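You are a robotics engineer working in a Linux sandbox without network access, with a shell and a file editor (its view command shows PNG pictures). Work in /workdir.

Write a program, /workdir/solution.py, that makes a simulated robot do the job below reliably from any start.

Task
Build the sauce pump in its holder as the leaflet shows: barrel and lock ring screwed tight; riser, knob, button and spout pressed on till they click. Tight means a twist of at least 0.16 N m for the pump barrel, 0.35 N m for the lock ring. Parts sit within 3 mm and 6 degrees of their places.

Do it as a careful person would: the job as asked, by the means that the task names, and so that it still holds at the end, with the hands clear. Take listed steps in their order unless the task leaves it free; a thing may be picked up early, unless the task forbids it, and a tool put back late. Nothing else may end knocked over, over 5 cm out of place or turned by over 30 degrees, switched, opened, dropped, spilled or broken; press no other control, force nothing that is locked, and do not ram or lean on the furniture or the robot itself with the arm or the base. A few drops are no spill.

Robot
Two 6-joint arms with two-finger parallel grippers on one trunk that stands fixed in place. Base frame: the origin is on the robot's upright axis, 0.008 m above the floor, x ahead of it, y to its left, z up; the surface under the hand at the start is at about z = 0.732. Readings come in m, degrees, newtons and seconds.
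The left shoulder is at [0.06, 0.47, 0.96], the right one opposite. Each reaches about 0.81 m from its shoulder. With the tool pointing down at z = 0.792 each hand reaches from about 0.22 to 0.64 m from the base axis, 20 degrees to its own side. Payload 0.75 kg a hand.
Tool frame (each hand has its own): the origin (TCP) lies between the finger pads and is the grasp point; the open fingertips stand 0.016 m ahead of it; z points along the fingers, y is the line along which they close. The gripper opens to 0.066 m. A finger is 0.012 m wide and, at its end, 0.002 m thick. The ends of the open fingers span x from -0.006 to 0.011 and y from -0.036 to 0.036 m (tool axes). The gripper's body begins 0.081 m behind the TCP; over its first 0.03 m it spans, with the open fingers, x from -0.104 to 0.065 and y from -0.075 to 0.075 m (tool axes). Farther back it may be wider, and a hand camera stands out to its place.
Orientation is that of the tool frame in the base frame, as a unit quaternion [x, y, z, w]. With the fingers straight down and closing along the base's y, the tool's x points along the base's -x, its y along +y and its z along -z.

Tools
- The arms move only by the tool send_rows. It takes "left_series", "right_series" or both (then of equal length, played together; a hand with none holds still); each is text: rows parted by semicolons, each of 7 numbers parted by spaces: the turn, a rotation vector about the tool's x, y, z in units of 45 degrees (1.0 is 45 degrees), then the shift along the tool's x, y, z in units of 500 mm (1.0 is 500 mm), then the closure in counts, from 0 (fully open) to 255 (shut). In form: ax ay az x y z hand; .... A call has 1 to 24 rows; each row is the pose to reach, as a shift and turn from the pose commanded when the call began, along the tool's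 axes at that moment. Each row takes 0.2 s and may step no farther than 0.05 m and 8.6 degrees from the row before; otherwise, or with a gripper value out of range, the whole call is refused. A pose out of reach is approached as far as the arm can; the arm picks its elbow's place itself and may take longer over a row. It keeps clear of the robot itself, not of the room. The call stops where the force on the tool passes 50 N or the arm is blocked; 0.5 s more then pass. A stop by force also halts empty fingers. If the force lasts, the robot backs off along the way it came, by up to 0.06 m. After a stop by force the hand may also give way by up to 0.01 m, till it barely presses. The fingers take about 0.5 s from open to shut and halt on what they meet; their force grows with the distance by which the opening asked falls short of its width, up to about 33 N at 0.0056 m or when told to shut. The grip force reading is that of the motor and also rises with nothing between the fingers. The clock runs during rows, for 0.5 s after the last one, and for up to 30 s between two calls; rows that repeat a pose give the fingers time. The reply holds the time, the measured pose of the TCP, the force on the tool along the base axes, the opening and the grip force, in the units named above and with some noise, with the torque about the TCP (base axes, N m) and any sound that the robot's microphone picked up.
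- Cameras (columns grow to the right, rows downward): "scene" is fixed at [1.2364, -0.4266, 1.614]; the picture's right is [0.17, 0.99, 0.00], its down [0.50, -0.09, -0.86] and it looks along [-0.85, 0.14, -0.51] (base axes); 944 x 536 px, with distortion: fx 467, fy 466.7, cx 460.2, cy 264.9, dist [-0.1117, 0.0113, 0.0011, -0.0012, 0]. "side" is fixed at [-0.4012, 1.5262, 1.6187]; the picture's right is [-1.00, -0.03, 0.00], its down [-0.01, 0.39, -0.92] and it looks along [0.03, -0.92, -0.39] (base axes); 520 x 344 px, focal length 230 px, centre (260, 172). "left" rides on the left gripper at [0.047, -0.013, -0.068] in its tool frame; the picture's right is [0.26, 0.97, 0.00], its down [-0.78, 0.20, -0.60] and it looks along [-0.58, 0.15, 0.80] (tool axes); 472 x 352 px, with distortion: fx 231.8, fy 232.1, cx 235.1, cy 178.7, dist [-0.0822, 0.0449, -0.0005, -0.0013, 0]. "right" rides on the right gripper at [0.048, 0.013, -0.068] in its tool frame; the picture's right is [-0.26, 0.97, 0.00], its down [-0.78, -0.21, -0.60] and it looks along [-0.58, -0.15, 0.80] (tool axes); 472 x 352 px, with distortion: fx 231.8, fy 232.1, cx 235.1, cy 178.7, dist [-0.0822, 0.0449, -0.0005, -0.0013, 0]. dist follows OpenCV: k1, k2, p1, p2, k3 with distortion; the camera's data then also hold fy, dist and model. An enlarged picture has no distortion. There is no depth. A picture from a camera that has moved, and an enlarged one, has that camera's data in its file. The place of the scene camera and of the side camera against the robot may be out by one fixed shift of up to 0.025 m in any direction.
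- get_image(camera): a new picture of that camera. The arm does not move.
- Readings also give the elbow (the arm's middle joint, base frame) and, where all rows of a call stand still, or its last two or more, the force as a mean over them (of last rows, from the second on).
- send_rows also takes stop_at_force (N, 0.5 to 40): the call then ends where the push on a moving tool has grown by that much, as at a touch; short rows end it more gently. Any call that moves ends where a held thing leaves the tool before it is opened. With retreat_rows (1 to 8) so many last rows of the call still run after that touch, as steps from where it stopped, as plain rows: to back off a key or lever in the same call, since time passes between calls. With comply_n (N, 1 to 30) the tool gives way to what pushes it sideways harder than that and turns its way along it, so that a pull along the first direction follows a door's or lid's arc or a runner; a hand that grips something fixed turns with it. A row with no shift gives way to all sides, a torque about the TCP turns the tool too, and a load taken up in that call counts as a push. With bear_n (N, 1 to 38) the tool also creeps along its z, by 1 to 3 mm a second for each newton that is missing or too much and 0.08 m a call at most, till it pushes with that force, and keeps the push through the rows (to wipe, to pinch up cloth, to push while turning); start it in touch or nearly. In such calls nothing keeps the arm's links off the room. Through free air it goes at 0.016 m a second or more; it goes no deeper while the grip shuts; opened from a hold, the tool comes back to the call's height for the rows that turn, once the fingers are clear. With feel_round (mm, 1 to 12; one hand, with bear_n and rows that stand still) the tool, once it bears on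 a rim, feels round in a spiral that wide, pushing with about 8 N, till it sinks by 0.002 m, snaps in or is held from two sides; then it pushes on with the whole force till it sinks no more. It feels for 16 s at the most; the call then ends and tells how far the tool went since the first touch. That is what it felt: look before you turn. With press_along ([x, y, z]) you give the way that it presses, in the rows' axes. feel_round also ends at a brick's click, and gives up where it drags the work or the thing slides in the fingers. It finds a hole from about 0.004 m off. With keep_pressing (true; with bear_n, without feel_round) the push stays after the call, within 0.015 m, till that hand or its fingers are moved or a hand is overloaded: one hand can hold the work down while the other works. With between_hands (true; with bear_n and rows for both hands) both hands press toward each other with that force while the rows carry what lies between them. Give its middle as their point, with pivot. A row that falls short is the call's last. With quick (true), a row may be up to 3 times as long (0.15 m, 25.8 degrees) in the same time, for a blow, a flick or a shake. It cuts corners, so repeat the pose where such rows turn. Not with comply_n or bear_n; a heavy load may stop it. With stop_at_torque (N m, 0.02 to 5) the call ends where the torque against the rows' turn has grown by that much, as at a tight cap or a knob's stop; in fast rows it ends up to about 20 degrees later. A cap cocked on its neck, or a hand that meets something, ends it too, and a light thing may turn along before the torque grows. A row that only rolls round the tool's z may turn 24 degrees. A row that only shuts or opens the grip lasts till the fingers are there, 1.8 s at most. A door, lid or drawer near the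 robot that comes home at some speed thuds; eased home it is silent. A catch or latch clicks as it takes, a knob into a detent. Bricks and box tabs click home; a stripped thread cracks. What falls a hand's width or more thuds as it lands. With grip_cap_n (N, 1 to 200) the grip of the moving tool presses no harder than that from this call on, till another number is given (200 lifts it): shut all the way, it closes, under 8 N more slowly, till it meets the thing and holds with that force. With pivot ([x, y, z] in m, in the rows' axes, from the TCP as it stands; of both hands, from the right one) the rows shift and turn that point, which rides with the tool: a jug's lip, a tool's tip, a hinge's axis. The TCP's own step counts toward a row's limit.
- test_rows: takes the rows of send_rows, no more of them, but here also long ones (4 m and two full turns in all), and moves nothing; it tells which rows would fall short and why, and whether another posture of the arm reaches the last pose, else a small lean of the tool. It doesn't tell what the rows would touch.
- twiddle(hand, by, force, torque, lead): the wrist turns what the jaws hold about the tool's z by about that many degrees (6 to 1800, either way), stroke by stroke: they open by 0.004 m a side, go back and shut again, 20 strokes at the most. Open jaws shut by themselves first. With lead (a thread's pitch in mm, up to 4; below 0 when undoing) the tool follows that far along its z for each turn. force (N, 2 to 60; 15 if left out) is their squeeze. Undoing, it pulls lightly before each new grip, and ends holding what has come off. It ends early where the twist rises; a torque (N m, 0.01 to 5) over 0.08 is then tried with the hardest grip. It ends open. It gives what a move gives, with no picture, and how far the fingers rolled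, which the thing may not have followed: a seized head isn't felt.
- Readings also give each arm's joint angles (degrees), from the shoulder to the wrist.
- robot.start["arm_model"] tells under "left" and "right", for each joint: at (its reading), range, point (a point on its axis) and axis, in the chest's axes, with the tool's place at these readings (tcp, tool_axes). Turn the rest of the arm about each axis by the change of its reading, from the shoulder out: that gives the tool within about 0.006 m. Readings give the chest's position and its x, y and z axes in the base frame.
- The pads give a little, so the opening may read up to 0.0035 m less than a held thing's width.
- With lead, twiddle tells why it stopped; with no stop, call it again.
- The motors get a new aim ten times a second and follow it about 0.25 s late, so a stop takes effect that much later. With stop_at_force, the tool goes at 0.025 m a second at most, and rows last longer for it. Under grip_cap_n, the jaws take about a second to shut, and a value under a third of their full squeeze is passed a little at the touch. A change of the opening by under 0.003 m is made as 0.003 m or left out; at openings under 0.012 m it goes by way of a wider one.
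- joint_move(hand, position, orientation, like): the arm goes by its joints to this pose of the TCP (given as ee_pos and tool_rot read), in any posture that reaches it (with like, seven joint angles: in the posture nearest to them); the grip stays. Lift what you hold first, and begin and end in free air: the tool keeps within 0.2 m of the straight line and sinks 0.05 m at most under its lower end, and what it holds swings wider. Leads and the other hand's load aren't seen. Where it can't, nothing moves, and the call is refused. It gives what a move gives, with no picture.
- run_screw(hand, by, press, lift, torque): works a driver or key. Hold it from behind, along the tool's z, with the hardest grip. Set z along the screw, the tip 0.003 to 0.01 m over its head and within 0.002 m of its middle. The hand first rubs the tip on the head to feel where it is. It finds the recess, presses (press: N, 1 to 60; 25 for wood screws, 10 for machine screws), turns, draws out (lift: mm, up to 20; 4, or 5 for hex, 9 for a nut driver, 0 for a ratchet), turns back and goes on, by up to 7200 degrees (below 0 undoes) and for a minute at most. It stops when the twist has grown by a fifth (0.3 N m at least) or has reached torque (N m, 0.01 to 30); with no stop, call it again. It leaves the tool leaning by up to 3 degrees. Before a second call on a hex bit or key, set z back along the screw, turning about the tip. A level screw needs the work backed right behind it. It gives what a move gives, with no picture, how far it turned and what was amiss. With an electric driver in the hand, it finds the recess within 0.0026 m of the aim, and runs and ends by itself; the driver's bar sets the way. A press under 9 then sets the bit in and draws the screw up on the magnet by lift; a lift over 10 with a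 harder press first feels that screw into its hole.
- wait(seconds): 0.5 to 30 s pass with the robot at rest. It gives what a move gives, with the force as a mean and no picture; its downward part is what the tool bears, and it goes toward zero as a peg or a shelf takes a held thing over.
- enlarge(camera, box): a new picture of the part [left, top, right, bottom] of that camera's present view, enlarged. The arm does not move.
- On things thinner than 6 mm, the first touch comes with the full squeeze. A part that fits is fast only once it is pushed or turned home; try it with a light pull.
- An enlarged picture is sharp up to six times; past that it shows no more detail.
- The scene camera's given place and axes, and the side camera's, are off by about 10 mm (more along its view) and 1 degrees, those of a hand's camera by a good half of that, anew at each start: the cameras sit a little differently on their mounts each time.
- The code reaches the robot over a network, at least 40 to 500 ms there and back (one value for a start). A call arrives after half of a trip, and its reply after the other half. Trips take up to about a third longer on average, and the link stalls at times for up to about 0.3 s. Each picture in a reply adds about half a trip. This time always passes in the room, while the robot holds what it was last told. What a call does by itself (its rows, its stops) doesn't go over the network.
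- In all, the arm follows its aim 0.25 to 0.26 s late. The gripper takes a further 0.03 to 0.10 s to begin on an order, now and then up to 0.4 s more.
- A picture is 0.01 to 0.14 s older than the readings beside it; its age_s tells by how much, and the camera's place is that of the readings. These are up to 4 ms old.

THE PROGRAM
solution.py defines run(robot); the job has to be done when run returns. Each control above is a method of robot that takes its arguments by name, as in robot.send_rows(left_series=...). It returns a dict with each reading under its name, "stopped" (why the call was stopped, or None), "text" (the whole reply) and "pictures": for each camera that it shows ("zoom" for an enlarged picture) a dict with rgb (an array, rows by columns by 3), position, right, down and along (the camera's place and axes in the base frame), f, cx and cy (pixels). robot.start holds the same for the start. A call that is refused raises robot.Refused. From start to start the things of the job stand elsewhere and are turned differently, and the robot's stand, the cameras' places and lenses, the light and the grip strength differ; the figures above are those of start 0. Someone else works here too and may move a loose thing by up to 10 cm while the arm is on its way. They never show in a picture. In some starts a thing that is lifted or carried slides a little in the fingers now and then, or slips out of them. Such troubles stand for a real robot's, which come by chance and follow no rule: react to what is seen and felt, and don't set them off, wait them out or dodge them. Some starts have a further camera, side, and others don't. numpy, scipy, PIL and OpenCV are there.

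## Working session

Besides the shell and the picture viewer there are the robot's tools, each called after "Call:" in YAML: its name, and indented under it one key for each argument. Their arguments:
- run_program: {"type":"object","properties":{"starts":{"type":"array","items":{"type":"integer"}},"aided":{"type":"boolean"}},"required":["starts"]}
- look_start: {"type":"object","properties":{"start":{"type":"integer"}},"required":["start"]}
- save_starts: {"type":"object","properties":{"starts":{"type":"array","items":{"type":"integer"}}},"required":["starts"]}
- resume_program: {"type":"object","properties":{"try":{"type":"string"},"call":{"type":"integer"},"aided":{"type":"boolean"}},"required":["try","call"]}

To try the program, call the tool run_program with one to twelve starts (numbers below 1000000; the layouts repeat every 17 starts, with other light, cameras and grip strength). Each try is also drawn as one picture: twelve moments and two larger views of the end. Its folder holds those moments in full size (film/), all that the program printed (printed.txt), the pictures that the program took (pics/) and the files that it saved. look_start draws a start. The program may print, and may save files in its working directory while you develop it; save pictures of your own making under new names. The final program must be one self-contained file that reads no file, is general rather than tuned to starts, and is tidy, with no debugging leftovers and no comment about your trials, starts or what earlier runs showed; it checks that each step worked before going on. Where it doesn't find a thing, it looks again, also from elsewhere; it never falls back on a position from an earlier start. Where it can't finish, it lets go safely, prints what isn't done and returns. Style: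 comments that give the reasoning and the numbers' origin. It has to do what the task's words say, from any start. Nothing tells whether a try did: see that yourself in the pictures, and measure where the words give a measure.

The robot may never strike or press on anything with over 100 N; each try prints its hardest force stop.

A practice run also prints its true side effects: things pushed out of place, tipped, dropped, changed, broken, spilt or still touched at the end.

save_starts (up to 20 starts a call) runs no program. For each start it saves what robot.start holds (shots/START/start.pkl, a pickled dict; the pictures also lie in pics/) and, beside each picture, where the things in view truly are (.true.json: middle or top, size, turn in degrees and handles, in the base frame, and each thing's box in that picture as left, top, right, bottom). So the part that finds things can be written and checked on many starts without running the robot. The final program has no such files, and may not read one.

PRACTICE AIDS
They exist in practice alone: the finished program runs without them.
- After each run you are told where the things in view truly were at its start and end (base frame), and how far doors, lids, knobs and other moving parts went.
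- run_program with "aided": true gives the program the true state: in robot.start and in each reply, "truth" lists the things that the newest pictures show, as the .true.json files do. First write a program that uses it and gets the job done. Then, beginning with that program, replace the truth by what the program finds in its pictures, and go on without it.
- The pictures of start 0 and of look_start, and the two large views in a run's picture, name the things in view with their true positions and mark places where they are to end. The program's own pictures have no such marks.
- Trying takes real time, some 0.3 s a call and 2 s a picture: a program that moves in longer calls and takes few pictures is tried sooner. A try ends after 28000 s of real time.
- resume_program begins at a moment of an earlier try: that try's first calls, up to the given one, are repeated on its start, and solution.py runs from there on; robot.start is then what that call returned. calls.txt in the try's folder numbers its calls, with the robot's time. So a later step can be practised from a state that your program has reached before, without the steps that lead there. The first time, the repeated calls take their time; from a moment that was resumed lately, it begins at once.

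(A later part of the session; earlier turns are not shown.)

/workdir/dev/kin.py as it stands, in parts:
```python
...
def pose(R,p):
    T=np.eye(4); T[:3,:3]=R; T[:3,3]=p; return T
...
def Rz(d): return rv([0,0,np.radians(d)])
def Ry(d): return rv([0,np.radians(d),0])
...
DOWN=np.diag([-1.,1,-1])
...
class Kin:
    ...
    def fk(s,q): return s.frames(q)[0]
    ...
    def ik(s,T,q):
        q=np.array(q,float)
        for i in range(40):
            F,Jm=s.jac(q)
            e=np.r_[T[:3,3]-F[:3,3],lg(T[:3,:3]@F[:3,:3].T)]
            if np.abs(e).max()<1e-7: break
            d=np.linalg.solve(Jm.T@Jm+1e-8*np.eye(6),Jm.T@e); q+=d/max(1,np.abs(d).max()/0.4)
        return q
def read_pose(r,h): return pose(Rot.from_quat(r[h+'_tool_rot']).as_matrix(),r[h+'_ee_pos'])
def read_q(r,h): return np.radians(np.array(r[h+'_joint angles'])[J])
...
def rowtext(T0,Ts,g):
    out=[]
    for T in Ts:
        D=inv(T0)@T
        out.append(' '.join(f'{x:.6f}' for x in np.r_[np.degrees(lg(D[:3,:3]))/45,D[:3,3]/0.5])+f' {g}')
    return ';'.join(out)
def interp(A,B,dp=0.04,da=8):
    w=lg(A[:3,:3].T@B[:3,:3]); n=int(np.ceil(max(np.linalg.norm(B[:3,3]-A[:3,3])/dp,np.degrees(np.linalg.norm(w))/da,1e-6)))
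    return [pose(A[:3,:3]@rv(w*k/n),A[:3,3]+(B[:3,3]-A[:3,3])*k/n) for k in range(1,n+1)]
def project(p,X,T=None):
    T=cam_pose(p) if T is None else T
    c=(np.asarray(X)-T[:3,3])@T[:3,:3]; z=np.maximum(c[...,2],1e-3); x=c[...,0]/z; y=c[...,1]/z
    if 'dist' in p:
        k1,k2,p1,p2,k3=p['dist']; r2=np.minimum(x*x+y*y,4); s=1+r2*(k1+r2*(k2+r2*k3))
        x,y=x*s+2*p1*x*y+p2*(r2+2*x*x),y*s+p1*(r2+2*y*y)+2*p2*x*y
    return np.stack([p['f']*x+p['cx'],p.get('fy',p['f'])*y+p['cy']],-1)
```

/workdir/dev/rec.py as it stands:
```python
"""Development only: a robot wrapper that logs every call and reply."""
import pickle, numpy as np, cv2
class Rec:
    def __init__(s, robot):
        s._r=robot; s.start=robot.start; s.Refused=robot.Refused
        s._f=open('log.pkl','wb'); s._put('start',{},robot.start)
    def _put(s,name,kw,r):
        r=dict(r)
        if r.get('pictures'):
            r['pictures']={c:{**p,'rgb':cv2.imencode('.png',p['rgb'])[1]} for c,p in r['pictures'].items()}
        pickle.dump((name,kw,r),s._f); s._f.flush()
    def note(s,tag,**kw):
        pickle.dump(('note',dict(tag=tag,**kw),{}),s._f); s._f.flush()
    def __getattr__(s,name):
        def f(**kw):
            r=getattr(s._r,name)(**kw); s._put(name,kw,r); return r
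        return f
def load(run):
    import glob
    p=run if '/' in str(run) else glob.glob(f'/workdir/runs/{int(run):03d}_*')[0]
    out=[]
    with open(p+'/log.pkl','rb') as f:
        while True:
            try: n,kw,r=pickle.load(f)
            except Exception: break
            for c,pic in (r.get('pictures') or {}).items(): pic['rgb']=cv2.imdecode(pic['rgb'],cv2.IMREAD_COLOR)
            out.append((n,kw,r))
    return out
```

View /workdir/tmp/tops.png

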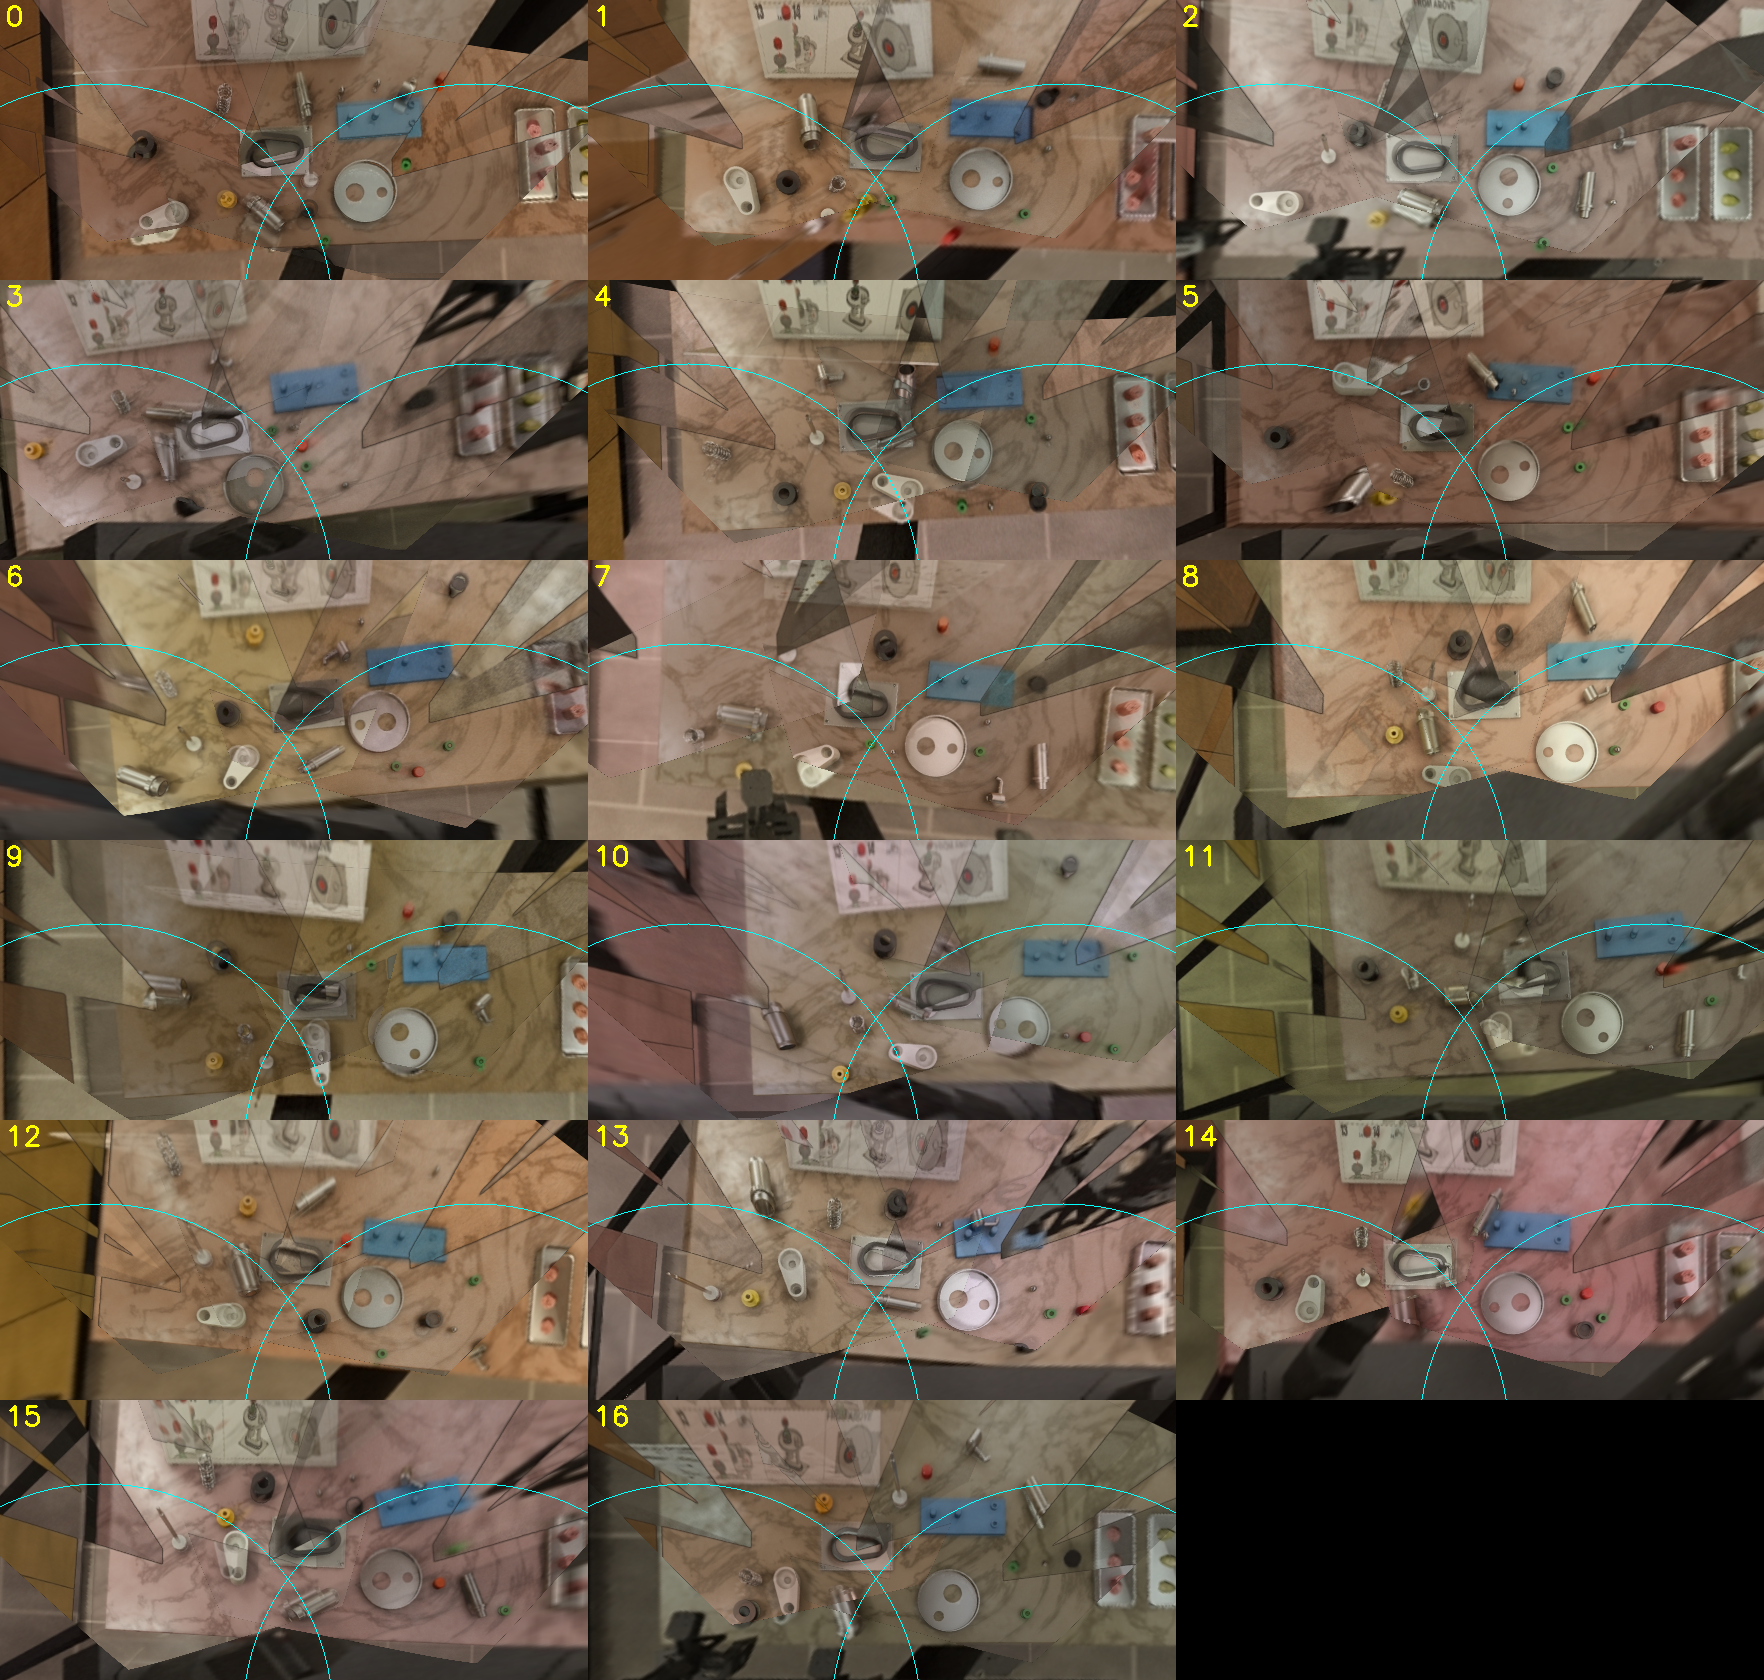

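```bash
cd /workdir; cat > solution.py <<'E'
import numpy as np, sys
sys.path.insert(0,'/workdir/dev')
from rec import Rec
from kin import *
def run(robot):
    robot=Rec(robot)
    rng=np.random.default_rng(1)
    def jm(h,T):
        r=robot.joint_move(hand=h,position=list(T[:3,3]),orientation=list(Rot.from_matrix(T[:3,:3]).as_quat()))
        robot.note('cmd',h=h,T=T); return r
    def go(h,A,B):
        Ts=interp(A,B)
        while Ts:
            r=robot.send_rows(**{h+'_series':rowtext(A,Ts[:24],0)}); A=Ts[:24][-1]; Ts=Ts[24:]
        robot.note('cmd',h=h,T=B); return r
    jm('right',pose(Rz(30)@DOWN,[0.3,-0.45,1.05]))
    h='left'; K=Kin(h)
    T=pose(Rz(-45)@Ry(-25)@DOWN,[0.48,0.05,0.90]); r=jm(h,T)
    q=K.ik(T,read_q(r,h))
    for j in range(6):
        for d in [0.2]*8+[-0.2]*14+[0.2]*6:
            q=q.copy(); q[j]+=np.radians(d*(1 if j<3 else 3)); B=K.fk(q); go(h,T,B); T=B
E
cat > tmp/an1.py <<'E'
import sys; sys.path.insert(0,'/workdir/dev')
from kin import *; from rec import load
np.set_printoptions(precision=2,suppress=True,linewidth=200)
L=load(sys.argv[1]); K=Kin('left'); rows=[]
for n,kw,r in L:
    if n=='note' and kw['h']=='left':
        q0=read_q(last,'left'); qc=K.ik(kw['T'],q0); qr=K.ik(read_pose(last,'left'),q0)
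        rows.append(np.r_[np.degrees(qc),np.degrees(qr),np.degrees(q0),last['left_ft_force'],(np.array(last['left_ee_pos'])-kw['T'][:3,3])*1e3])
    elif 'left_ee_pos' in r: last=r
rows=np.array(rows); print(rows[0])
for j in range(6):
    s=rows[1+28*j:29+28*j]; print(j,'cmd',s[:,j]-rows[0,j]); print('  read',s[:,6+j]-rows[0,j]); print('  F',s[[7,21,27],18:21].ravel())
E
```

```text
(no output)
```

Call:
run_program:
  starts: [0]
  aided: true

```text
start 0: the program ran to its end; ended at 156 s after 170 calls; force stops 0; side effects: none; picture: runs/007_start0/film.png
truly, at the start (base frame, m): valve block middle [0.311, 0.306, 0.749], turned 107.0 degrees; valve ball middle [0.617, -0.13, 0.74], turned 30.0 degrees; valve ball middle [0.635, -0.217, 0.74], turned -135.0 degrees; return spring middle [0.582, 0.163, 0.754], turned 159.0 degrees; piston middle [0.398, -0.056, 0.785], turned -65.0 degrees; rod guide middle [0.35, 0.151, 0.744], turned 177.0 degrees; pump lid middle [0.369, -0.186, 0.739], turned -90.0 degrees; portion ring middle [0.251, -0.091, 0.736], turned 17.0 degrees; portion ring middle [0.447, -0.294, 0.736], turned -92.0 degrees; pump barrel middle [0.311, 0.051, 0.757], turned -131.0 degrees; riser pipe middle [0.595, -0.039, 0.747], turned 12.0 degrees; lock ring middle [0.484, 0.354, 0.743], turned -135.0 degrees; pump knob middle [0.324, -0.052, 0.743], turned -128.0 degrees; colour button middle [0.645, -0.374, 0.739], turned 115.0 degrees; spout middle [0.619, -0.291, 0.746], turned -27.0 degrees
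truly, at the end (base frame, m): valve block middle [0.311, 0.306, 0.749], turned 107.0 degrees; valve ball middle [0.617, -0.13, 0.74], turned 30.0 degrees; valve ball middle [0.635, -0.217, 0.74], turned -135.0 degrees; return spring middle [0.582, 0.163, 0.754], turned 159.0 degrees; piston middle [0.398, -0.056, 0.785], turned -65.0 degrees; rod guide middle [0.35, 0.151, 0.744], turned 177.0 degrees; pump lid middle [0.369, -0.186, 0.739], turned -90.0 degrees; portion ring middle [0.251, -0.091, 0.736], turned 17.0 degrees; portion ring middle [0.447, -0.294, 0.736], turned -92.0 degrees; pump barrel middle [0.311, 0.051, 0.757], turned -131.0 degrees; riser pipe middle [0.595, -0.039, 0.747], turned 12.0 degrees; lock ring middle [0.484, 0.354, 0.743], turned -135.0 degrees; pump knob middle [0.324, -0.052, 0.743], turned -128.0 degrees; colour button middle [0.645, -0.374, 0.739], turned 115.0 degrees; spout middle [0.619, -0.291, 0.746], turned -27.0 degrees; pump leaflet middle [0.798, 0.024, 0.864], turned -87.0 degrees
```

```bash
cd /workdir; python3 tmp/an1.py 7
```

```text
[45.   35.47 71.7   0.   47.84 -0.   44.81 35.82 72.23 -0.03 48.71  0.28 44.8  35.9  72.2  -0.1  48.7   0.3  -5.1   5.5   0.2  -2.6   5.5  -8.3 ]
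0 cmd [ 0.2  0.4  0.6  0.8  1.   1.2  1.4  1.6  1.4  1.2  1.   0.8  0.6  0.4  0.2  0.  -0.2 -0.4 -0.6 -0.8 -1.  -1.2 -1.  -0.8 -0.6 -0.4 -0.2 -0. ]
  read [ 0.1   0.29  0.42  0.52  0.89  1.12  1.26  1.6   1.64  1.35  1.23  0.85  0.84  0.51  0.26  0.23 -0.06 -0.3  -0.38 -0.63 -0.8  -0.97 -1.   -0.84 -0.69 -0.53 -0.35 -0.01]
  F [ 0.   0.5  0.9  0.3 -1.1  1.6 -0.9  0.7  1.6]
1 cmd [ 0.2  0.4  0.6  0.8  1.   1.2  1.4  1.6  1.4  1.2  1.   0.8  0.6  0.4  0.2 -0.  -0.2 -0.4 -0.6 -0.8 -1.  -1.2 -1.  -0.8 -0.6 -0.4 -0.2 -0. ]
  read [0.63 0.62 0.66 1.12 1.14 1.28 1.5  1.69 1.86 1.81 1.83 1.91 1.92 1.84 1.9  1.86 1.86 1.89 1.88 1.87 1.87 1.92 1.92 1.85 1.88 1.88 1.87 1.88]
  F [-2.9  2.2  1.8  2.  -2.5 -3.4 -1.6  1.7 -2.1]
2 cmd [ 0.2  0.4  0.6  0.8  1.   1.2  1.4  1.6  1.4  1.2  1.   0.8  0.6  0.4  0.2  0.  -0.2 -0.4 -0.6 -0.8 -1.  -1.2 -1.  -0.8 -0.6 -0.4 -0.2  0. ]
  read [ 0.23  0.48  0.37  1.13  1.06  1.33  1.29  1.88  1.96  1.96  1.25  0.95  0.95  1.02  0.59  0.46  0.31  0.24 -0.03 -0.55 -0.84 -0.81 -0.81 -0.55 -0.47 -0.23 -0.07  0.24]
  F [ 4.3 -4.5 -0.5 -1.1  1.1 -1.9  6.  -5.   0.2]
3 cmd [ 0.6  1.2  1.8  2.4  3.   3.6  4.2  4.8  4.2  3.6  3.   2.4  1.8  1.2  0.6 -0.  -0.6 -1.2 -1.8 -2.4 -3.  -3.6 -3.  -2.4 -1.8 -1.2 -0.6  0. ]
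  read [ 0.12  1.04  1.18  1.94  2.65  3.57  3.67  4.22  3.75  3.61  3.16  2.41  1.99  1.53  0.87  0.26 -0.28 -1.12 -1.78 -1.81 -2.78 -3.22 -3.39 -2.65 -1.7  -0.94 -0.78 -0.36]
  F [ 3.9 -4.2  0.7 -0.9  0.5 -1.4 -0.5  0.4 -0.6]
4 cmd [ 0.6  1.2  1.8  2.4  3.   3.6  4.2  4.8  4.2  3.6  3.   2.4  1.8  1.2  0.6 -0.  -0.6 -1.2 -1.8 -2.4 -3.  -3.6 -3.  -2.4 -1.8 -1.2 -0.6 -0. ]
  read [ 0.11  0.83  1.14  2.03  2.58  3.11  3.77  4.43  4.39  3.67  3.23  2.71  1.97  1.53  1.01  0.42 -0.42 -1.12 -1.23 -1.79 -2.68 -3.35 -3.25 -2.48 -2.33 -1.49 -1.07 -0.33]
  F [ 2.  -2.5 -1.   2.6 -4.1  0.1  2.8 -2.1 -0.3]
5 cmd [ 0.6  1.2  1.8  2.4  3.   3.6  4.2  4.8  4.2  3.6  3.   2.4  1.8  1.2  0.6  0.  -0.6 -1.2 -1.8 -2.4 -3.  -3.6 -3.  -2.4 -1.8 -1.2 -0.6 -0. ]
  read [ 0.06  1.29  1.62  1.85  3.08  3.35  3.79  4.86  4.91  4.05  3.26  3.26  2.38  1.41  1.29  0.25 -0.32 -0.46 -1.49 -1.94 -3.01 -3.01 -3.01 -2.76 -2.24 -1.37 -0.85 -0.7 ]
  F [ 1.4  0.1 -1.4  0.6  0.2 -1.  -1.1  0.8 -1.5]
```

```bash
cd /workdir; cat >> tmp/an1.py <<'E'
print('cmd-read for all joints, xyz err, force')
for i in list(range(20,62))+list(range(62,169,6)):
    r=rows[i]; print(i,r[:6]-rows[0,:6],r[12:18]-r[:6],r[21:],r[18:21])
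E
python3 tmp/an1.py 7 | tail -61
```

```text
cmd-read for all joints, xyz err, force
20 [-0.8 -0.   0.  -0.  -0.   0. ] [ 0.1   0.73  0.1  -0.    0.26 -0.2 ] [-2.72  0.29 -8.  ] [-3.9  3.2  0.5]
21 [-1. -0.  0. -0. -0.  0.] [ 0.2   0.73  0.1  -0.    0.26 -0.2 ] [-3.07  0.11 -8.1 ] [-2.8  2.9  0.5]
22 [-1.2 -0.   0.  -0.  -0.   0. ] [ 0.3   0.73  0.1  -0.2   0.16 -0.1 ] [-3.   -0.09 -8.1 ] [ 0.3 -1.1  1.6]
23 [-1. -0.  0.  0. -0. -0.] [ 0.1   0.73  0.1  -0.3   0.16  0.1 ] [-1.37  1.71 -8.1 ] [ 1.6 -1.6  2.1]
24 [-0.8 -0.   0.   0.  -0.  -0. ] [-0.1   0.73  0.1  -0.3   0.26  0.2 ] [-0.92  2.69 -8.4 ] [-4.6  3.2  0.6]
25 [-0.6 -0.   0.   0.  -0.  -0. ] [-0.1   0.73  0.1  -0.1   0.36  0.1 ] [-1.18  2.58 -8.3 ] [-1.3  0.4  2. ]
26 [-0.4 -0.   0.   0.  -0.  -0. ] [-0.1   0.73  0.1  -0.1   0.36  0.1 ] [-0.72  2.86 -8.2 ] [-1.3  1.8  0.7]
27 [-0.2 -0.   0.  -0.  -0.   0. ] [-0.1   0.73  0.1  -0.2   0.36  0.1 ] [-0.56  3.13 -8.4 ] [0.  2.7 1.9]
28 [-0. -0.  0.  0. -0. -0.] [ 0.    0.73  0.1  -0.3   0.36  0.4 ] [-1.1  2.7 -8.4] [-0.9  0.7  1.6]
29 [ 0.   0.2  0.   0.  -0.  -0. ] [ 0.    0.53  0.1  -0.2   0.16  0.1 ] [-0.75  2.05 -6.13] [-0.8  1.1  1.5]
30 [ 0.   0.4  0.  -0.  -0.   0. ] [ 0.    0.33  0.2  -0.1   0.16 -0.1 ] [-0.89  1.79 -4.35] [ 0.8 -1.9  2.8]
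31 [ 0.   0.6  0.  -0.  -0.   0. ] [ 0.    0.13  0.4  -0.1  -0.14 -0.1 ] [-0.83  1.63 -3.28] [1.  0.3 1.8]
32 [ 0.   0.8  0.  -0.  -0.   0. ] [ 0.    0.43  0.4  -0.    0.16 -0.2 ] [-2.27  2.37 -6.61] [-6.2  5.2  1.1]
33 [ 0.  1.  0. -0. -0.  0.] [ 0.    0.23  0.4  -0.    0.16 -0.2 ] [-2.1   2.4  -4.84] [-1.8  1.1  0.7]
34 [ 0.   1.2  0.  -0.  -0.   0. ] [ 0.    0.23  0.4  -0.    0.16 -0.2 ] [-2.02  2.62 -4.97] [-3.   2.3  1.1]
35 [ 0.   1.4  0.  -0.  -0.   0. ] [ 0.    0.23  0.4  -0.    0.06 -0.2 ] [-1.84  2.44 -4.91] [-1.7  1.6  0.8]
36 [ 0.   1.6  0.  -0.  -0.   0. ] [ 0.    0.23  0.4  -0.    0.06 -0.2 ] [-2.05  2.45 -4.84] [-2.9  2.2  1.8]
37 [ 0.   1.4  0.  -0.  -0.   0. ] [ 0.    0.53  0.4  -0.    0.06 -0.2 ] [-2.14  2.64 -8.01] [-7.3  6.9 -0.5]
38 [ 0.   1.2  0.  -0.  -0.   0. ] [ 0.    0.73  0.2   0.    0.46 -0.2 ] [-2.42  2.72 -9.37] [-6.3  6.4 -0.7]
39 [ 0.  1.  0. -0. -0.  0.] [ 0.    0.93  0.1   0.1   0.46 -0.2 ] [ -2.8    2.6  -11.34] [-6.9  5.3  0. ]
40 [ 0.   0.8  0.  -0.  -0.   0. ] [ 0.    1.13  0.1   0.1   0.26 -0.2 ] [ -2.37   2.27 -13.21] [-0.8  0.8  0.9]
41 [ 0.   0.6  0.  -0.  -0.   0. ] [ 0.    1.33  0.1   0.1   0.26 -0.2 ] [ -2.53   2.33 -15.28] [-2.   2.3  0. ]
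42 [ 0.   0.4  0.   0.  -0.  -0. ] [ 0.    1.53  0.1   0.1   0.36 -0.2 ] [ -2.99   2.79 -17.45] [-4.6  4.4 -1.6]
43 [ 0.   0.2  0.   0.  -0.  -0. ] [ 0.    1.73  0.1   0.1   0.56 -0.2 ] [ -3.65   3.55 -19.73] [-0.7  1.  -1.2]
44 [-0. -0.  0.  0. -0. -0.] [ 0.    1.93  0.1   0.1   0.36 -0.2 ] [ -3.2   3.  -21.5] [-3.6  2.9 -2.4]
45 [-0.  -0.2  0.   0.  -0.  -0. ] [ 0.    2.13  0.1   0.1   0.36 -0.2 ] [ -3.35   3.15 -23.57] [-1.3 -0.7 -1.8]
46 [-0.  -0.4  0.   0.  -0.  -0. ] [ 0.    2.33 -0.1   0.1   0.66 -0.2 ] [ -3.39   3.29 -24.55] [ 0.2  1.3 -2.3]
47 [-0.  -0.6  0.   0.  -0.  -0. ] [ 0.    2.53 -0.1  -0.1   0.46 -0.1 ] [ -2.82   3.52 -26.62] [ 2.9 -2.1 -1.8]
48 [-0.  -0.8  0.   0.  -0.  -0. ] [ 0.    2.73 -0.1  -0.1   0.36 -0.1 ] [ -2.65   3.25 -28.4 ] [ 7.1 -7.2 -2.2]
49 [-0. -1.  0.  0. -0. -0.] [ 0.    2.93 -0.1  -0.    0.36 -0.1 ] [ -2.88   3.28 -30.48] [ 4.6 -5.9 -2.3]
50 [-0.  -1.2  0.   0.  -0.  -0. ] [ 0.    3.13 -0.1   0.1   0.36 -0.2 ] [ -3.2    3.1  -32.65] [ 2.  -2.5 -3.4]
51 [-0. -1.  0.  0. -0. -0.] [ 0.    2.93 -0.1   0.1   0.36 -0.2 ] [ -3.08   2.98 -30.58] [ 4.7 -5.6 -0.9]
52 [-0.  -0.8  0.   0.  -0.  -0. ] [ 0.    2.73 -0.1   0.1   0.16 -0.2 ] [ -2.65   2.65 -28.1 ] [ 7.6 -6.8 -0.8]
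53 [-0.  -0.6  0.   0.  -0.  -0. ] [ 0.    2.53  0.    0.1   0.16 -0.2 ] [ -2.72   2.72 -26.42] [ 2.5 -3.2 -1.7]
54 [-0.  -0.4  0.   0.  -0.  -0. ] [ 0.    2.33  0.    0.1   0.16 -0.2 ] [ -2.59   2.59 -24.35] [ 4.4 -4.4 -1.5]
55 [-0.  -0.2  0.   0.  -0.  -0. ] [ 0.    2.13  0.    0.1  -0.04 -0.2 ] [ -2.25   2.25 -22.27] [ 6.2 -6.  -0.1]
56 [-0. -0.  0.  0. -0. -0.] [ 0.    1.93  0.1   0.1   0.36 -0.2 ] [ -3.    3.1 -21.2] [-1.6  1.7 -2.1]
57 [ 0.  -0.   0.2  0.  -0.  -0. ] [ 0.    1.93 -0.1   0.1   0.36 -0.2 ] [ -2.43   2.43 -19.91] [ 0.7  0.3 -0.3]
58 [ 0.  -0.   0.4  0.  -0.  -0. ] [ 0.    1.93  0.    0.1   0.06 -0.2 ] [ -1.76   1.86 -19.82] [ 5.9 -4.8  0.3]
59 [ 0.  -0.   0.6  0.  -0.  -0. ] [ 0.    1.93 -0.2   0.1   0.06 -0.2 ] [ -1.09   1.29 -18.63] [ 2.9 -5.  -0.7]
60 [ 0.  -0.   0.8  0.  -0.  -0. ] [ 0.    1.93  0.1   0.1  -0.14 -0.2 ] [ -2.11   2.21 -20.55] [ 3.6 -3.1 -0.2]
61 [ 0. -0.  1.  0. -0. -0.] [ 0.    1.93 -0.1  -0.   -0.14 -0.2 ] [ -1.53   1.63 -19.37] [ 1.7 -1.6 -1.3]
62 [ 0.  -0.   1.2  0.  -0.  -0. ] [ 0.    1.93  0.   -0.   -0.14 -0.2 ] [ -1.85   1.95 -19.59] [ 5.  -4.9  0. ]
68 [-0.  -0.   0.8  0.  -0.  -0. ] [ 0.    1.93  0.1  -0.    0.56 -0.2 ] [ -3.41   3.61 -21.35] [-2.9  3.  -2. ]
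74 [-0.  -0.  -0.4  0.  -0.  -0. ] [ 0.    1.93  0.5  -0.    0.26 -0.2 ] [ -4.32   4.52 -23.9 ] [-0.6  0.5 -0.7]
80 [-0.  -0.  -0.8  0.  -0.  -0. ] [ 0.    1.93  0.2  -0.   -0.04 -0.2 ] [ -2.04   2.44 -21.41] [ 4.8 -5.4 -0.6]
86 [-0.  -0.   0.   1.2 -0.  -0. ] [ 0.    1.93  0.1  -0.1   0.16  0.1 ] [ -2.31   3.   -21.13] [ 0.9 -0.7 -1.9]
92 [-0.  -0.   0.   4.8 -0.  -0. ] [ 0.    1.93  0.2  -0.5   0.06  0.1 ] [ -1.65   3.97 -21.6 ] [ 3.9 -4.2  0.7]
98 [ 0.  -0.   0.   1.2 -0.   0. ] [0.   1.93 0.1  0.3  0.26 0.1 ] [ -3.81   2.5  -21.63] [ 0.4 -1.3 -1.3]
104 [ 0.  -0.   0.  -2.4 -0.  -0. ] [-0.1   1.93  0.3   0.6   0.16 -0.4 ] [ -3.91   2.84 -22.52] [-2.   1.4 -2. ]
110 [-0.  -0.   0.  -1.2 -0.  -0. ] [-0.1   1.93  0.3   0.1   0.06 -0.3 ] [ -2.8    3.81 -22.53] [ 4.1 -4.7  0.8]
116 [ 0.  -0.   0.   0.   2.4 -0. ] [-0.1   1.93  0.4  -0.   -0.34  0.  ] [ -1.89   3.19 -21.82] [ 2.4 -2.3 -1.9]
122 [ 0.  -0.   0.   0.   3.6 -0. ] [-0.1   1.93  0.2  -0.1   0.26  0.1 ] [ -2.65   4.25 -21.46] [ 2.  -1.7 -0.6]
128 [-0. -0.  0.  0. -0. -0.] [ 0.    1.93  0.2  -0.1   0.46 -0.2 ] [ -3.1   4.1 -22. ] [ 0.6 -0.3 -0.8]
134 [-0.  -0.   0.   0.  -3.6 -0. ] [ 0.    1.93  0.1  -0.1   0.36 -0.1 ] [ -2.32   3.42 -21.86] [ 2.6 -4.1  0.1]
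140 [-0. -0.  0. -0. -0.  0.] [ 0.    1.93  0.2   0.1  -0.24  0.  ] [ -1.9   2.  -21.1] [ 2.8 -2.1 -0.3]
146 [-0.  -0.   0.   0.  -0.   3.6] [ 0.    1.93  0.3  -0.   -0.14 -0.2 ] [ -2.5   3.4 -22. ] [ 1.7 -0.5 -2.2]
152 [ 0.  -0.   0.  -0.  -0.   2.4] [ 0.    1.93  0.3  -0.3  -0.04  0.6 ] [ -2.6   3.5 -22.3] [-1.2  0.8 -1.4]
158 [ 0.  -0.   0.  -0.  -0.  -1.2] [ 0.    1.93  0.3  -0.3  -0.04  0.7 ] [ -2.3   3.5 -22.2] [ 0.1 -0.1 -0.9]
164 [-0.  -0.   0.   0.  -0.  -2.4] [ 0.    1.93  0.5  -0.2  -0.04 -0.5 ] [ -3.1   4.  -23.2] [-1.9  2.2 -1.8]
```

```bash
cd /workdir; cat > dev/mv.py <<'E'
from kin import *
class Mv:
    def __init__(s,robot):
        s.robot=robot; s.T={h:read_pose(robot.start,h) for h in('left','right')}; s.K={h:Kin(h) for h in s.T}; s.r=robot.start; s.g={h:0 for h in s.T}
    def jm(s,h,T):
        s.r=s.robot.joint_move(hand=h,position=list(T[:3,3]),orientation=list(Rot.from_matrix(T[:3,:3]).as_quat()))
        s.T[h]=T; s.robot.note('cmd',h=h,T=T); return s.r
    def rows(s,h,Ts,**kw):
        while Ts:
            s.r=s.robot.send_rows(**{h+'_series':rowtext(s.T[h],Ts[:24],s.g[h])},**kw); s.T[h]=Ts[:24][-1]; Ts=Ts[24:]
            if s.r['stopped']: print('stopped',s.r['stopped']); break
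        s.robot.note('cmd',h=h,T=s.T[h]); return s.r
    def go(s,h,B,**kw): return s.rows(h,interp(s.T[h],B),**kw)
    def ok(s,h,T):
        K=s.K[h]; q=read_q(s.r,h)
        for A in interp(s.T[h],T):
            q=K.ik(A,q)
            if np.abs(K.fk(q)-A).max()>1e-4 or np.degrees(q[2])<35 or not 15<np.degrees(q[4])<120 or abs(np.degrees(q[5]))>170 or np.degrees(q[1])>68: return False
        return True
    def zoom(s,h,pic,X,half):
        uv=project(pic,X); H,W=pic['rgb'].shape[:2]
        return s.robot.enlarge(camera=h,box=[int(v) for v in(max(0,uv[0]-half),max(0,uv[1]-half*.75),min(W,uv[0]+half),min(H,uv[1]+half*.75))])
def tool(p,head,tilt,roll=0): return pose(Rz(head)@Ry(-tilt)@DOWN@Rz(roll),p)
E
cat > solution.py <<'E'
import numpy as np, sys
sys.path.insert(0,'/workdir/dev')
from rec import Rec
from mv import *
def run(robot):
    robot=Rec(robot); m=Mv(robot)
    rng=np.random.default_rng(1)
    park={'right':tool([0.3,-0.5,1.05],0,0),'left':tool([0.3,0.5,1.05],0,0)}
    m.jm('right',park['right']); m.jm('left',park['left'])
    for h,s in(('left',1),('right',-1)):
        n=0
        while n<45:
            p=np.array([rng.uniform(0.28,0.58),s*rng.uniform(-0.08,0.42),rng.uniform(0.89,1.02)])
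            head=np.degrees(np.arctan2(p[1]-s*0.47,p[0]-0.06))
            T=tool(p,head+rng.uniform(-50,50),rng.uniform(-15,30),rng.uniform(-60,60) if n%3 else rng.uniform(-150,150))
            if not m.ok(h,T): continue
            m.go(h,T); robot.get_image(camera=h); n+=1
        m.jm(h,park[h])
    # shoulder sweep
    h='left'; K=m.K[h]
    for p in([0.48,0.05,0.90],[0.35,0.35,0.90]):
        m.jm(h,tool(p,-45,25)); q=K.ik(m.T[h],read_q(m.r,h)); robot.note('sweep')
        for d in [0.5]*3+[-0.5]*16+[0.5]*14:
            q=q.copy(); q[1]+=np.radians(d); m.go(h,K.fk(q))
    m.jm('left',tool([0.45,0.12,1.0],-90,0)); m.jm('right',tool([0.45,-0.25,1.02],90,50)); robot.get_image(camera='right')
    robot.enlarge(camera='right',box=[130,90,350,260])
    m.jm('left',tool([0.42,0.12,1.0],0,0)); robot.enlarge(camera='right',box=[130,90,350,260])
    robot.enlarge(camera='scene',box=[500,150,720,300])
E
```

```text
(no output)
```

Call:
run_program:
  starts: [0,4]
  aided: true

```text
start 0: the program ran to its end; ended at 361 s after 259 calls; force stops 0; side effects: none; picture: runs/008_start0/film.png
truly, at the start (base frame, m): valve block middle [0.311, 0.306, 0.749], turned 107.0 degrees; valve ball middle [0.617, -0.13, 0.74], turned 30.0 degrees; valve ball middle [0.635, -0.217, 0.74], turned -135.0 degrees; return spring middle [0.582, 0.163, 0.754], turned 159.0 degrees; piston middle [0.398, -0.056, 0.785], turned -65.0 degrees; rod guide middle [0.35, 0.151, 0.744], turned 177.0 degrees; pump lid middle [0.369, -0.186, 0.739], turned -90.0 degrees; portion ring middle [0.251, -0.091, 0.736], turned 17.0 degrees; portion ring middle [0.447, -0.294, 0.736], turned -92.0 degrees; pump barrel middle [0.311, 0.051, 0.757], turned -131.0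 degrees; riser pipe middle [0.595, -0.039, 0.747], turned 12.0 degrees; lock ring middle [0.484, 0.354, 0.743], turned -135.0 degrees; pump knob middle [0.324, -0.052, 0.743], turned -128.0 degrees; colour button middle [0.645, -0.374, 0.739], turned 115.0 degrees; spout middle [0.619, -0.291, 0.746], turned -27.0 degrees
truly, at the end (base frame, m): valve block middle [0.311, 0.306, 0.749], turned 107.0 degrees; valve ball middle [0.617, -0.13, 0.74], turned 30.0 degrees; valve ball middle [0.635, -0.217, 0.74], turned -135.0 degrees; return spring middle [0.582, 0.163, 0.754], turned 159.0 degrees; piston middle [0.398, -0.056, 0.785], turned -65.0 degrees; rod guide middle [0.35, 0.151, 0.744], turned 177.0 degrees; pump lid middle [0.369, -0.186, 0.739], turned -90.0 degrees; portion ring middle [0.251, -0.091, 0.736], turned 17.0 degrees; portion ring middle [0.447, -0.294, 0.736], turned -92.0 degrees; pump barrel middle [0.311, 0.051, 0.757], turned -131.0 degrees; riser pipe middle [0.595, -0.039, 0.747], turned 12.0 degrees; lock ring middle [0.484, 0.354, 0.743], turned -135.0 degrees; pump knob middle [0.324, -0.052, 0.743], turned -128.0 degrees; colour button middle [0.645, -0.374, 0.739], turned 115.0 degrees; spout middle [0.619, -0.291, 0.746], turned -27.0 degrees; drying board middle [0.553, -0.225, 0.743], turned -86.0 degrees

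start 4: the program ran to its end; ended at 333 s after 259 calls; force stops 0; side effects: none; picture: runs/008_start4/film.png
truly, at the start (base frame, m): valve block middle [0.329, -0.041, 0.75], turned 70.0 degrees; valve ball middle [0.454, -0.425, 0.741], turned -127.0 degrees; valve ball middle [0.3, -0.283, 0.741], turned 42.0 degrees; return spring middle [0.417, 0.382, 0.755], turned 138.0 degrees; piston middle [0.451, 0.147, 0.786], turned 158.0 degrees; rod guide middle [0.322, 0.085, 0.745], turned -134.0 degrees; pump lid middle [0.418, -0.209, 0.74], turned -93.0 degrees; portion ring middle [0.296, -0.212, 0.737], turned 44.0 degrees; portion ring middle [0.502, -0.382, 0.737], turned -108.0 degrees; pump barrel middle [0.597, -0.077, 0.758], turned -1.0 degrees; riser pipe middle [0.443, -0.05, 0.752], turned -144.0 degrees; lock ring middle [0.316, 0.223, 0.744], turned -34.0 degrees; pump knob middle [0.323, -0.397, 0.744], turned -94.0 degrees; colour button middle [0.682, -0.289, 0.74], turned 57.0 degrees; spout middle [0.609, 0.112, 0.743], turned -75.0 degrees; drying board middle [0.575, -0.255, 0.744], turned -87.0 degrees
truly, at the end (base frame, m): valve block middle [0.329, -0.041, 0.75], turned 70.0 degrees; valve ball middle [0.454, -0.425, 0.741], turned -127.0 degrees; valve ball middle [0.3, -0.283, 0.741], turned 42.0 degrees; return spring middle [0.417, 0.382, 0.755], turned 138.0 degrees; piston middle [0.451, 0.147, 0.786], turned 158.0 degrees; rod guide middle [0.322, 0.085, 0.745], turned -134.0 degrees; pump lid middle [0.418, -0.209, 0.74], turned -93.0 degrees; portion ring middle [0.296, -0.212, 0.737], turned 44.0 degrees; portion ring middle [0.502, -0.382, 0.737], turned -108.0 degrees; pump barrel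 middle [0.597, -0.077, 0.758], turned -1.0 degrees; riser pipe middle [0.443, -0.05, 0.752], turned -144.0 degrees; lock ring middle [0.316, 0.223, 0.744], turned -34.0 degrees; pump knob middle [0.323, -0.397, 0.744], turned -94.0 degrees; colour button middle [0.682, -0.289, 0.74], turned 57.0 degrees; spout middle [0.609, 0.112, 0.743], turned -75.0 degrees; drying board middle [0.575, -0.255, 0.744], turned -87.0 degrees
```

```bash
cd /workdir; cat > tmp/an2.py <<'E'
import sys; sys.path.insert(0,'/workdir/dev')
from kin import *; from rec import load
import cv2
np.set_printoptions(precision=1,suppress=True,linewidth=220)
for run in ('runs/008_start0','runs/008_start4'):
    L=load(run); K=Kin('left'); rows=None; S=[]
    for n,kw,r in L:
        if n=='note' and kw['tag']=='sweep': rows=[]; S.append(rows)
        elif n=='note' and rows is not None and len(rows)<33:
            q0=read_q(last,'left'); qc=K.ik(kw['T'],q0)
            rows.append([np.degrees(qc[1]),np.degrees(q0[1]),last['left_ft_force'][2]])
        elif 'left_ee_pos' in r: last=r
    for rows in S:
        a=np.array(rows); print('err',a[:,1]-a[:,0]); print('Fz ',a[:,2])
L=load('runs/008_start0')
P=[r['pictures'] for n,kw,r in L if n in('get_image','enlarge')]
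ims=[list(p.values())[0]['rgb'] for p in P]
cv2.imwrite('tmp/a.png',np.vstack([np.hstack([ims[i] for i in(0,1,2,3)]),np.hstack([cv2.resize(i,(472,352)) for i in ims[-4:]])])[...,::-1])
E
python3 tmp/an2.py; ls -la runs/008_start0/log.pkl runs/008_start4/log.pkl runs/008_start*/solution.py --time-style=full-iso
```

```text
err [0.4 0.1 0.4 0.9 1.4 1.9 2.5 2.9 2.9 2.8 2.8 2.8 2.9 2.8 2.9 2.8 2.7 2.7 2.7 2.2 1.7 1.2 0.7 0.2 0.1 0.3 0.  0.  0.1 0.2 0.1 0.1 0.1]
Fz  [ 0.3  1.6  0.   0.  -2.1 -0.5 -0.1 -2.6 -1.7 -1.2 -1.4 -2.  -2.5 -1.9 -2.6 -2.3 -0.4 -1.  -0.7 -3.6  1.5 -0.4  1.   0.8  1.2  0.   2.2  2.   0.8 -0.2  1.   0.3  0.9]
err [ 1.2  0.7  0.2  0.7  1.2  1.5  1.6  1.6  1.6  1.6  1.6  1.5  1.6  1.5  1.4  1.5  1.5  1.6  1.2  0.7  0.2 -0.2 -0.2 -0.3 -0.  -0.2 -0.  -0.1 -0.  -0.3 -0.2 -0.1 -0.1]
Fz  [-0.7  1.3  2.6 -1.  -0.4 -1.6 -4.3 -3.7 -2.  -3.4 -1.2 -2.2 -3.3 -1.8 -1.7 -3.8 -3.  -3.  -1.2 -0.7  1.8  3.2  1.8  1.4 -0.1  3.   1.7  2.4  0.8  1.9  2.5  1.8  1. ]
err [0.4 0.3 0.4 0.9 1.4 1.9 2.4 2.7 2.8 2.8 2.9 3.  2.9 2.9 2.9 2.9 2.8 2.8 2.6 2.1 1.6 1.1 0.6 0.3 0.4 0.2 0.1 0.1 0.3 0.5 0.2 0.1 0.3]
Fz  [ 0.   2.1  1.3  1.2  0.  -2.4 -1.9 -1.  -0.9 -1.7 -2.3 -3.3 -1.4 -1.7 -2.7 -1.1 -0.1 -0.5 -0.6 -0.5 -0.2 -2.1  0.3  0.1  0.4  2.3  2.4  2.   1.3 -0.3  2.7  3.2  0.5]
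err [ 1.1  0.6  0.1  0.6  1.1  1.5  1.6  1.6  1.6  1.5  1.6  1.7  1.5  1.4  1.5  1.6  1.6  1.4  1.5  1.   0.5 -0.  -0.2 -0.  -0.4 -0.2 -0.  -0.  -0.2 -0.2  0.1 -0.2 -0. ]
Fz  [-2.2  0.4  2.9 -0.2 -2.2 -1.8 -2.9 -2.7 -3.3 -1.3 -3.3 -2.8 -1.8 -2.4 -1.5 -2.5 -3.1 -1.4 -2.3 -2.1 -1.   2.4  2.6 -0.5  3.2  1.8  1.8  2.9  3.6  2.4  1.7  2.9  2.4]
-rw-r--r-- 1 agent agent 24410902 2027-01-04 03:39:18.270692184 +0000 runs/008_start0/log.pkl
-rw-r--r-- 1 agent agent     1397 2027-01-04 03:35:21.676462589 +0000 runs/008_start0/solution.py
-rw-r--r-- 1 agent agent 25406754 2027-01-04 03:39:03.758691572 +0000 runs/008_start4/log.pkl
-rw-r--r-- 1 agent agent     1397 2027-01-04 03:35:22.027268390 +0000 runs/008_start4/solution.py
```

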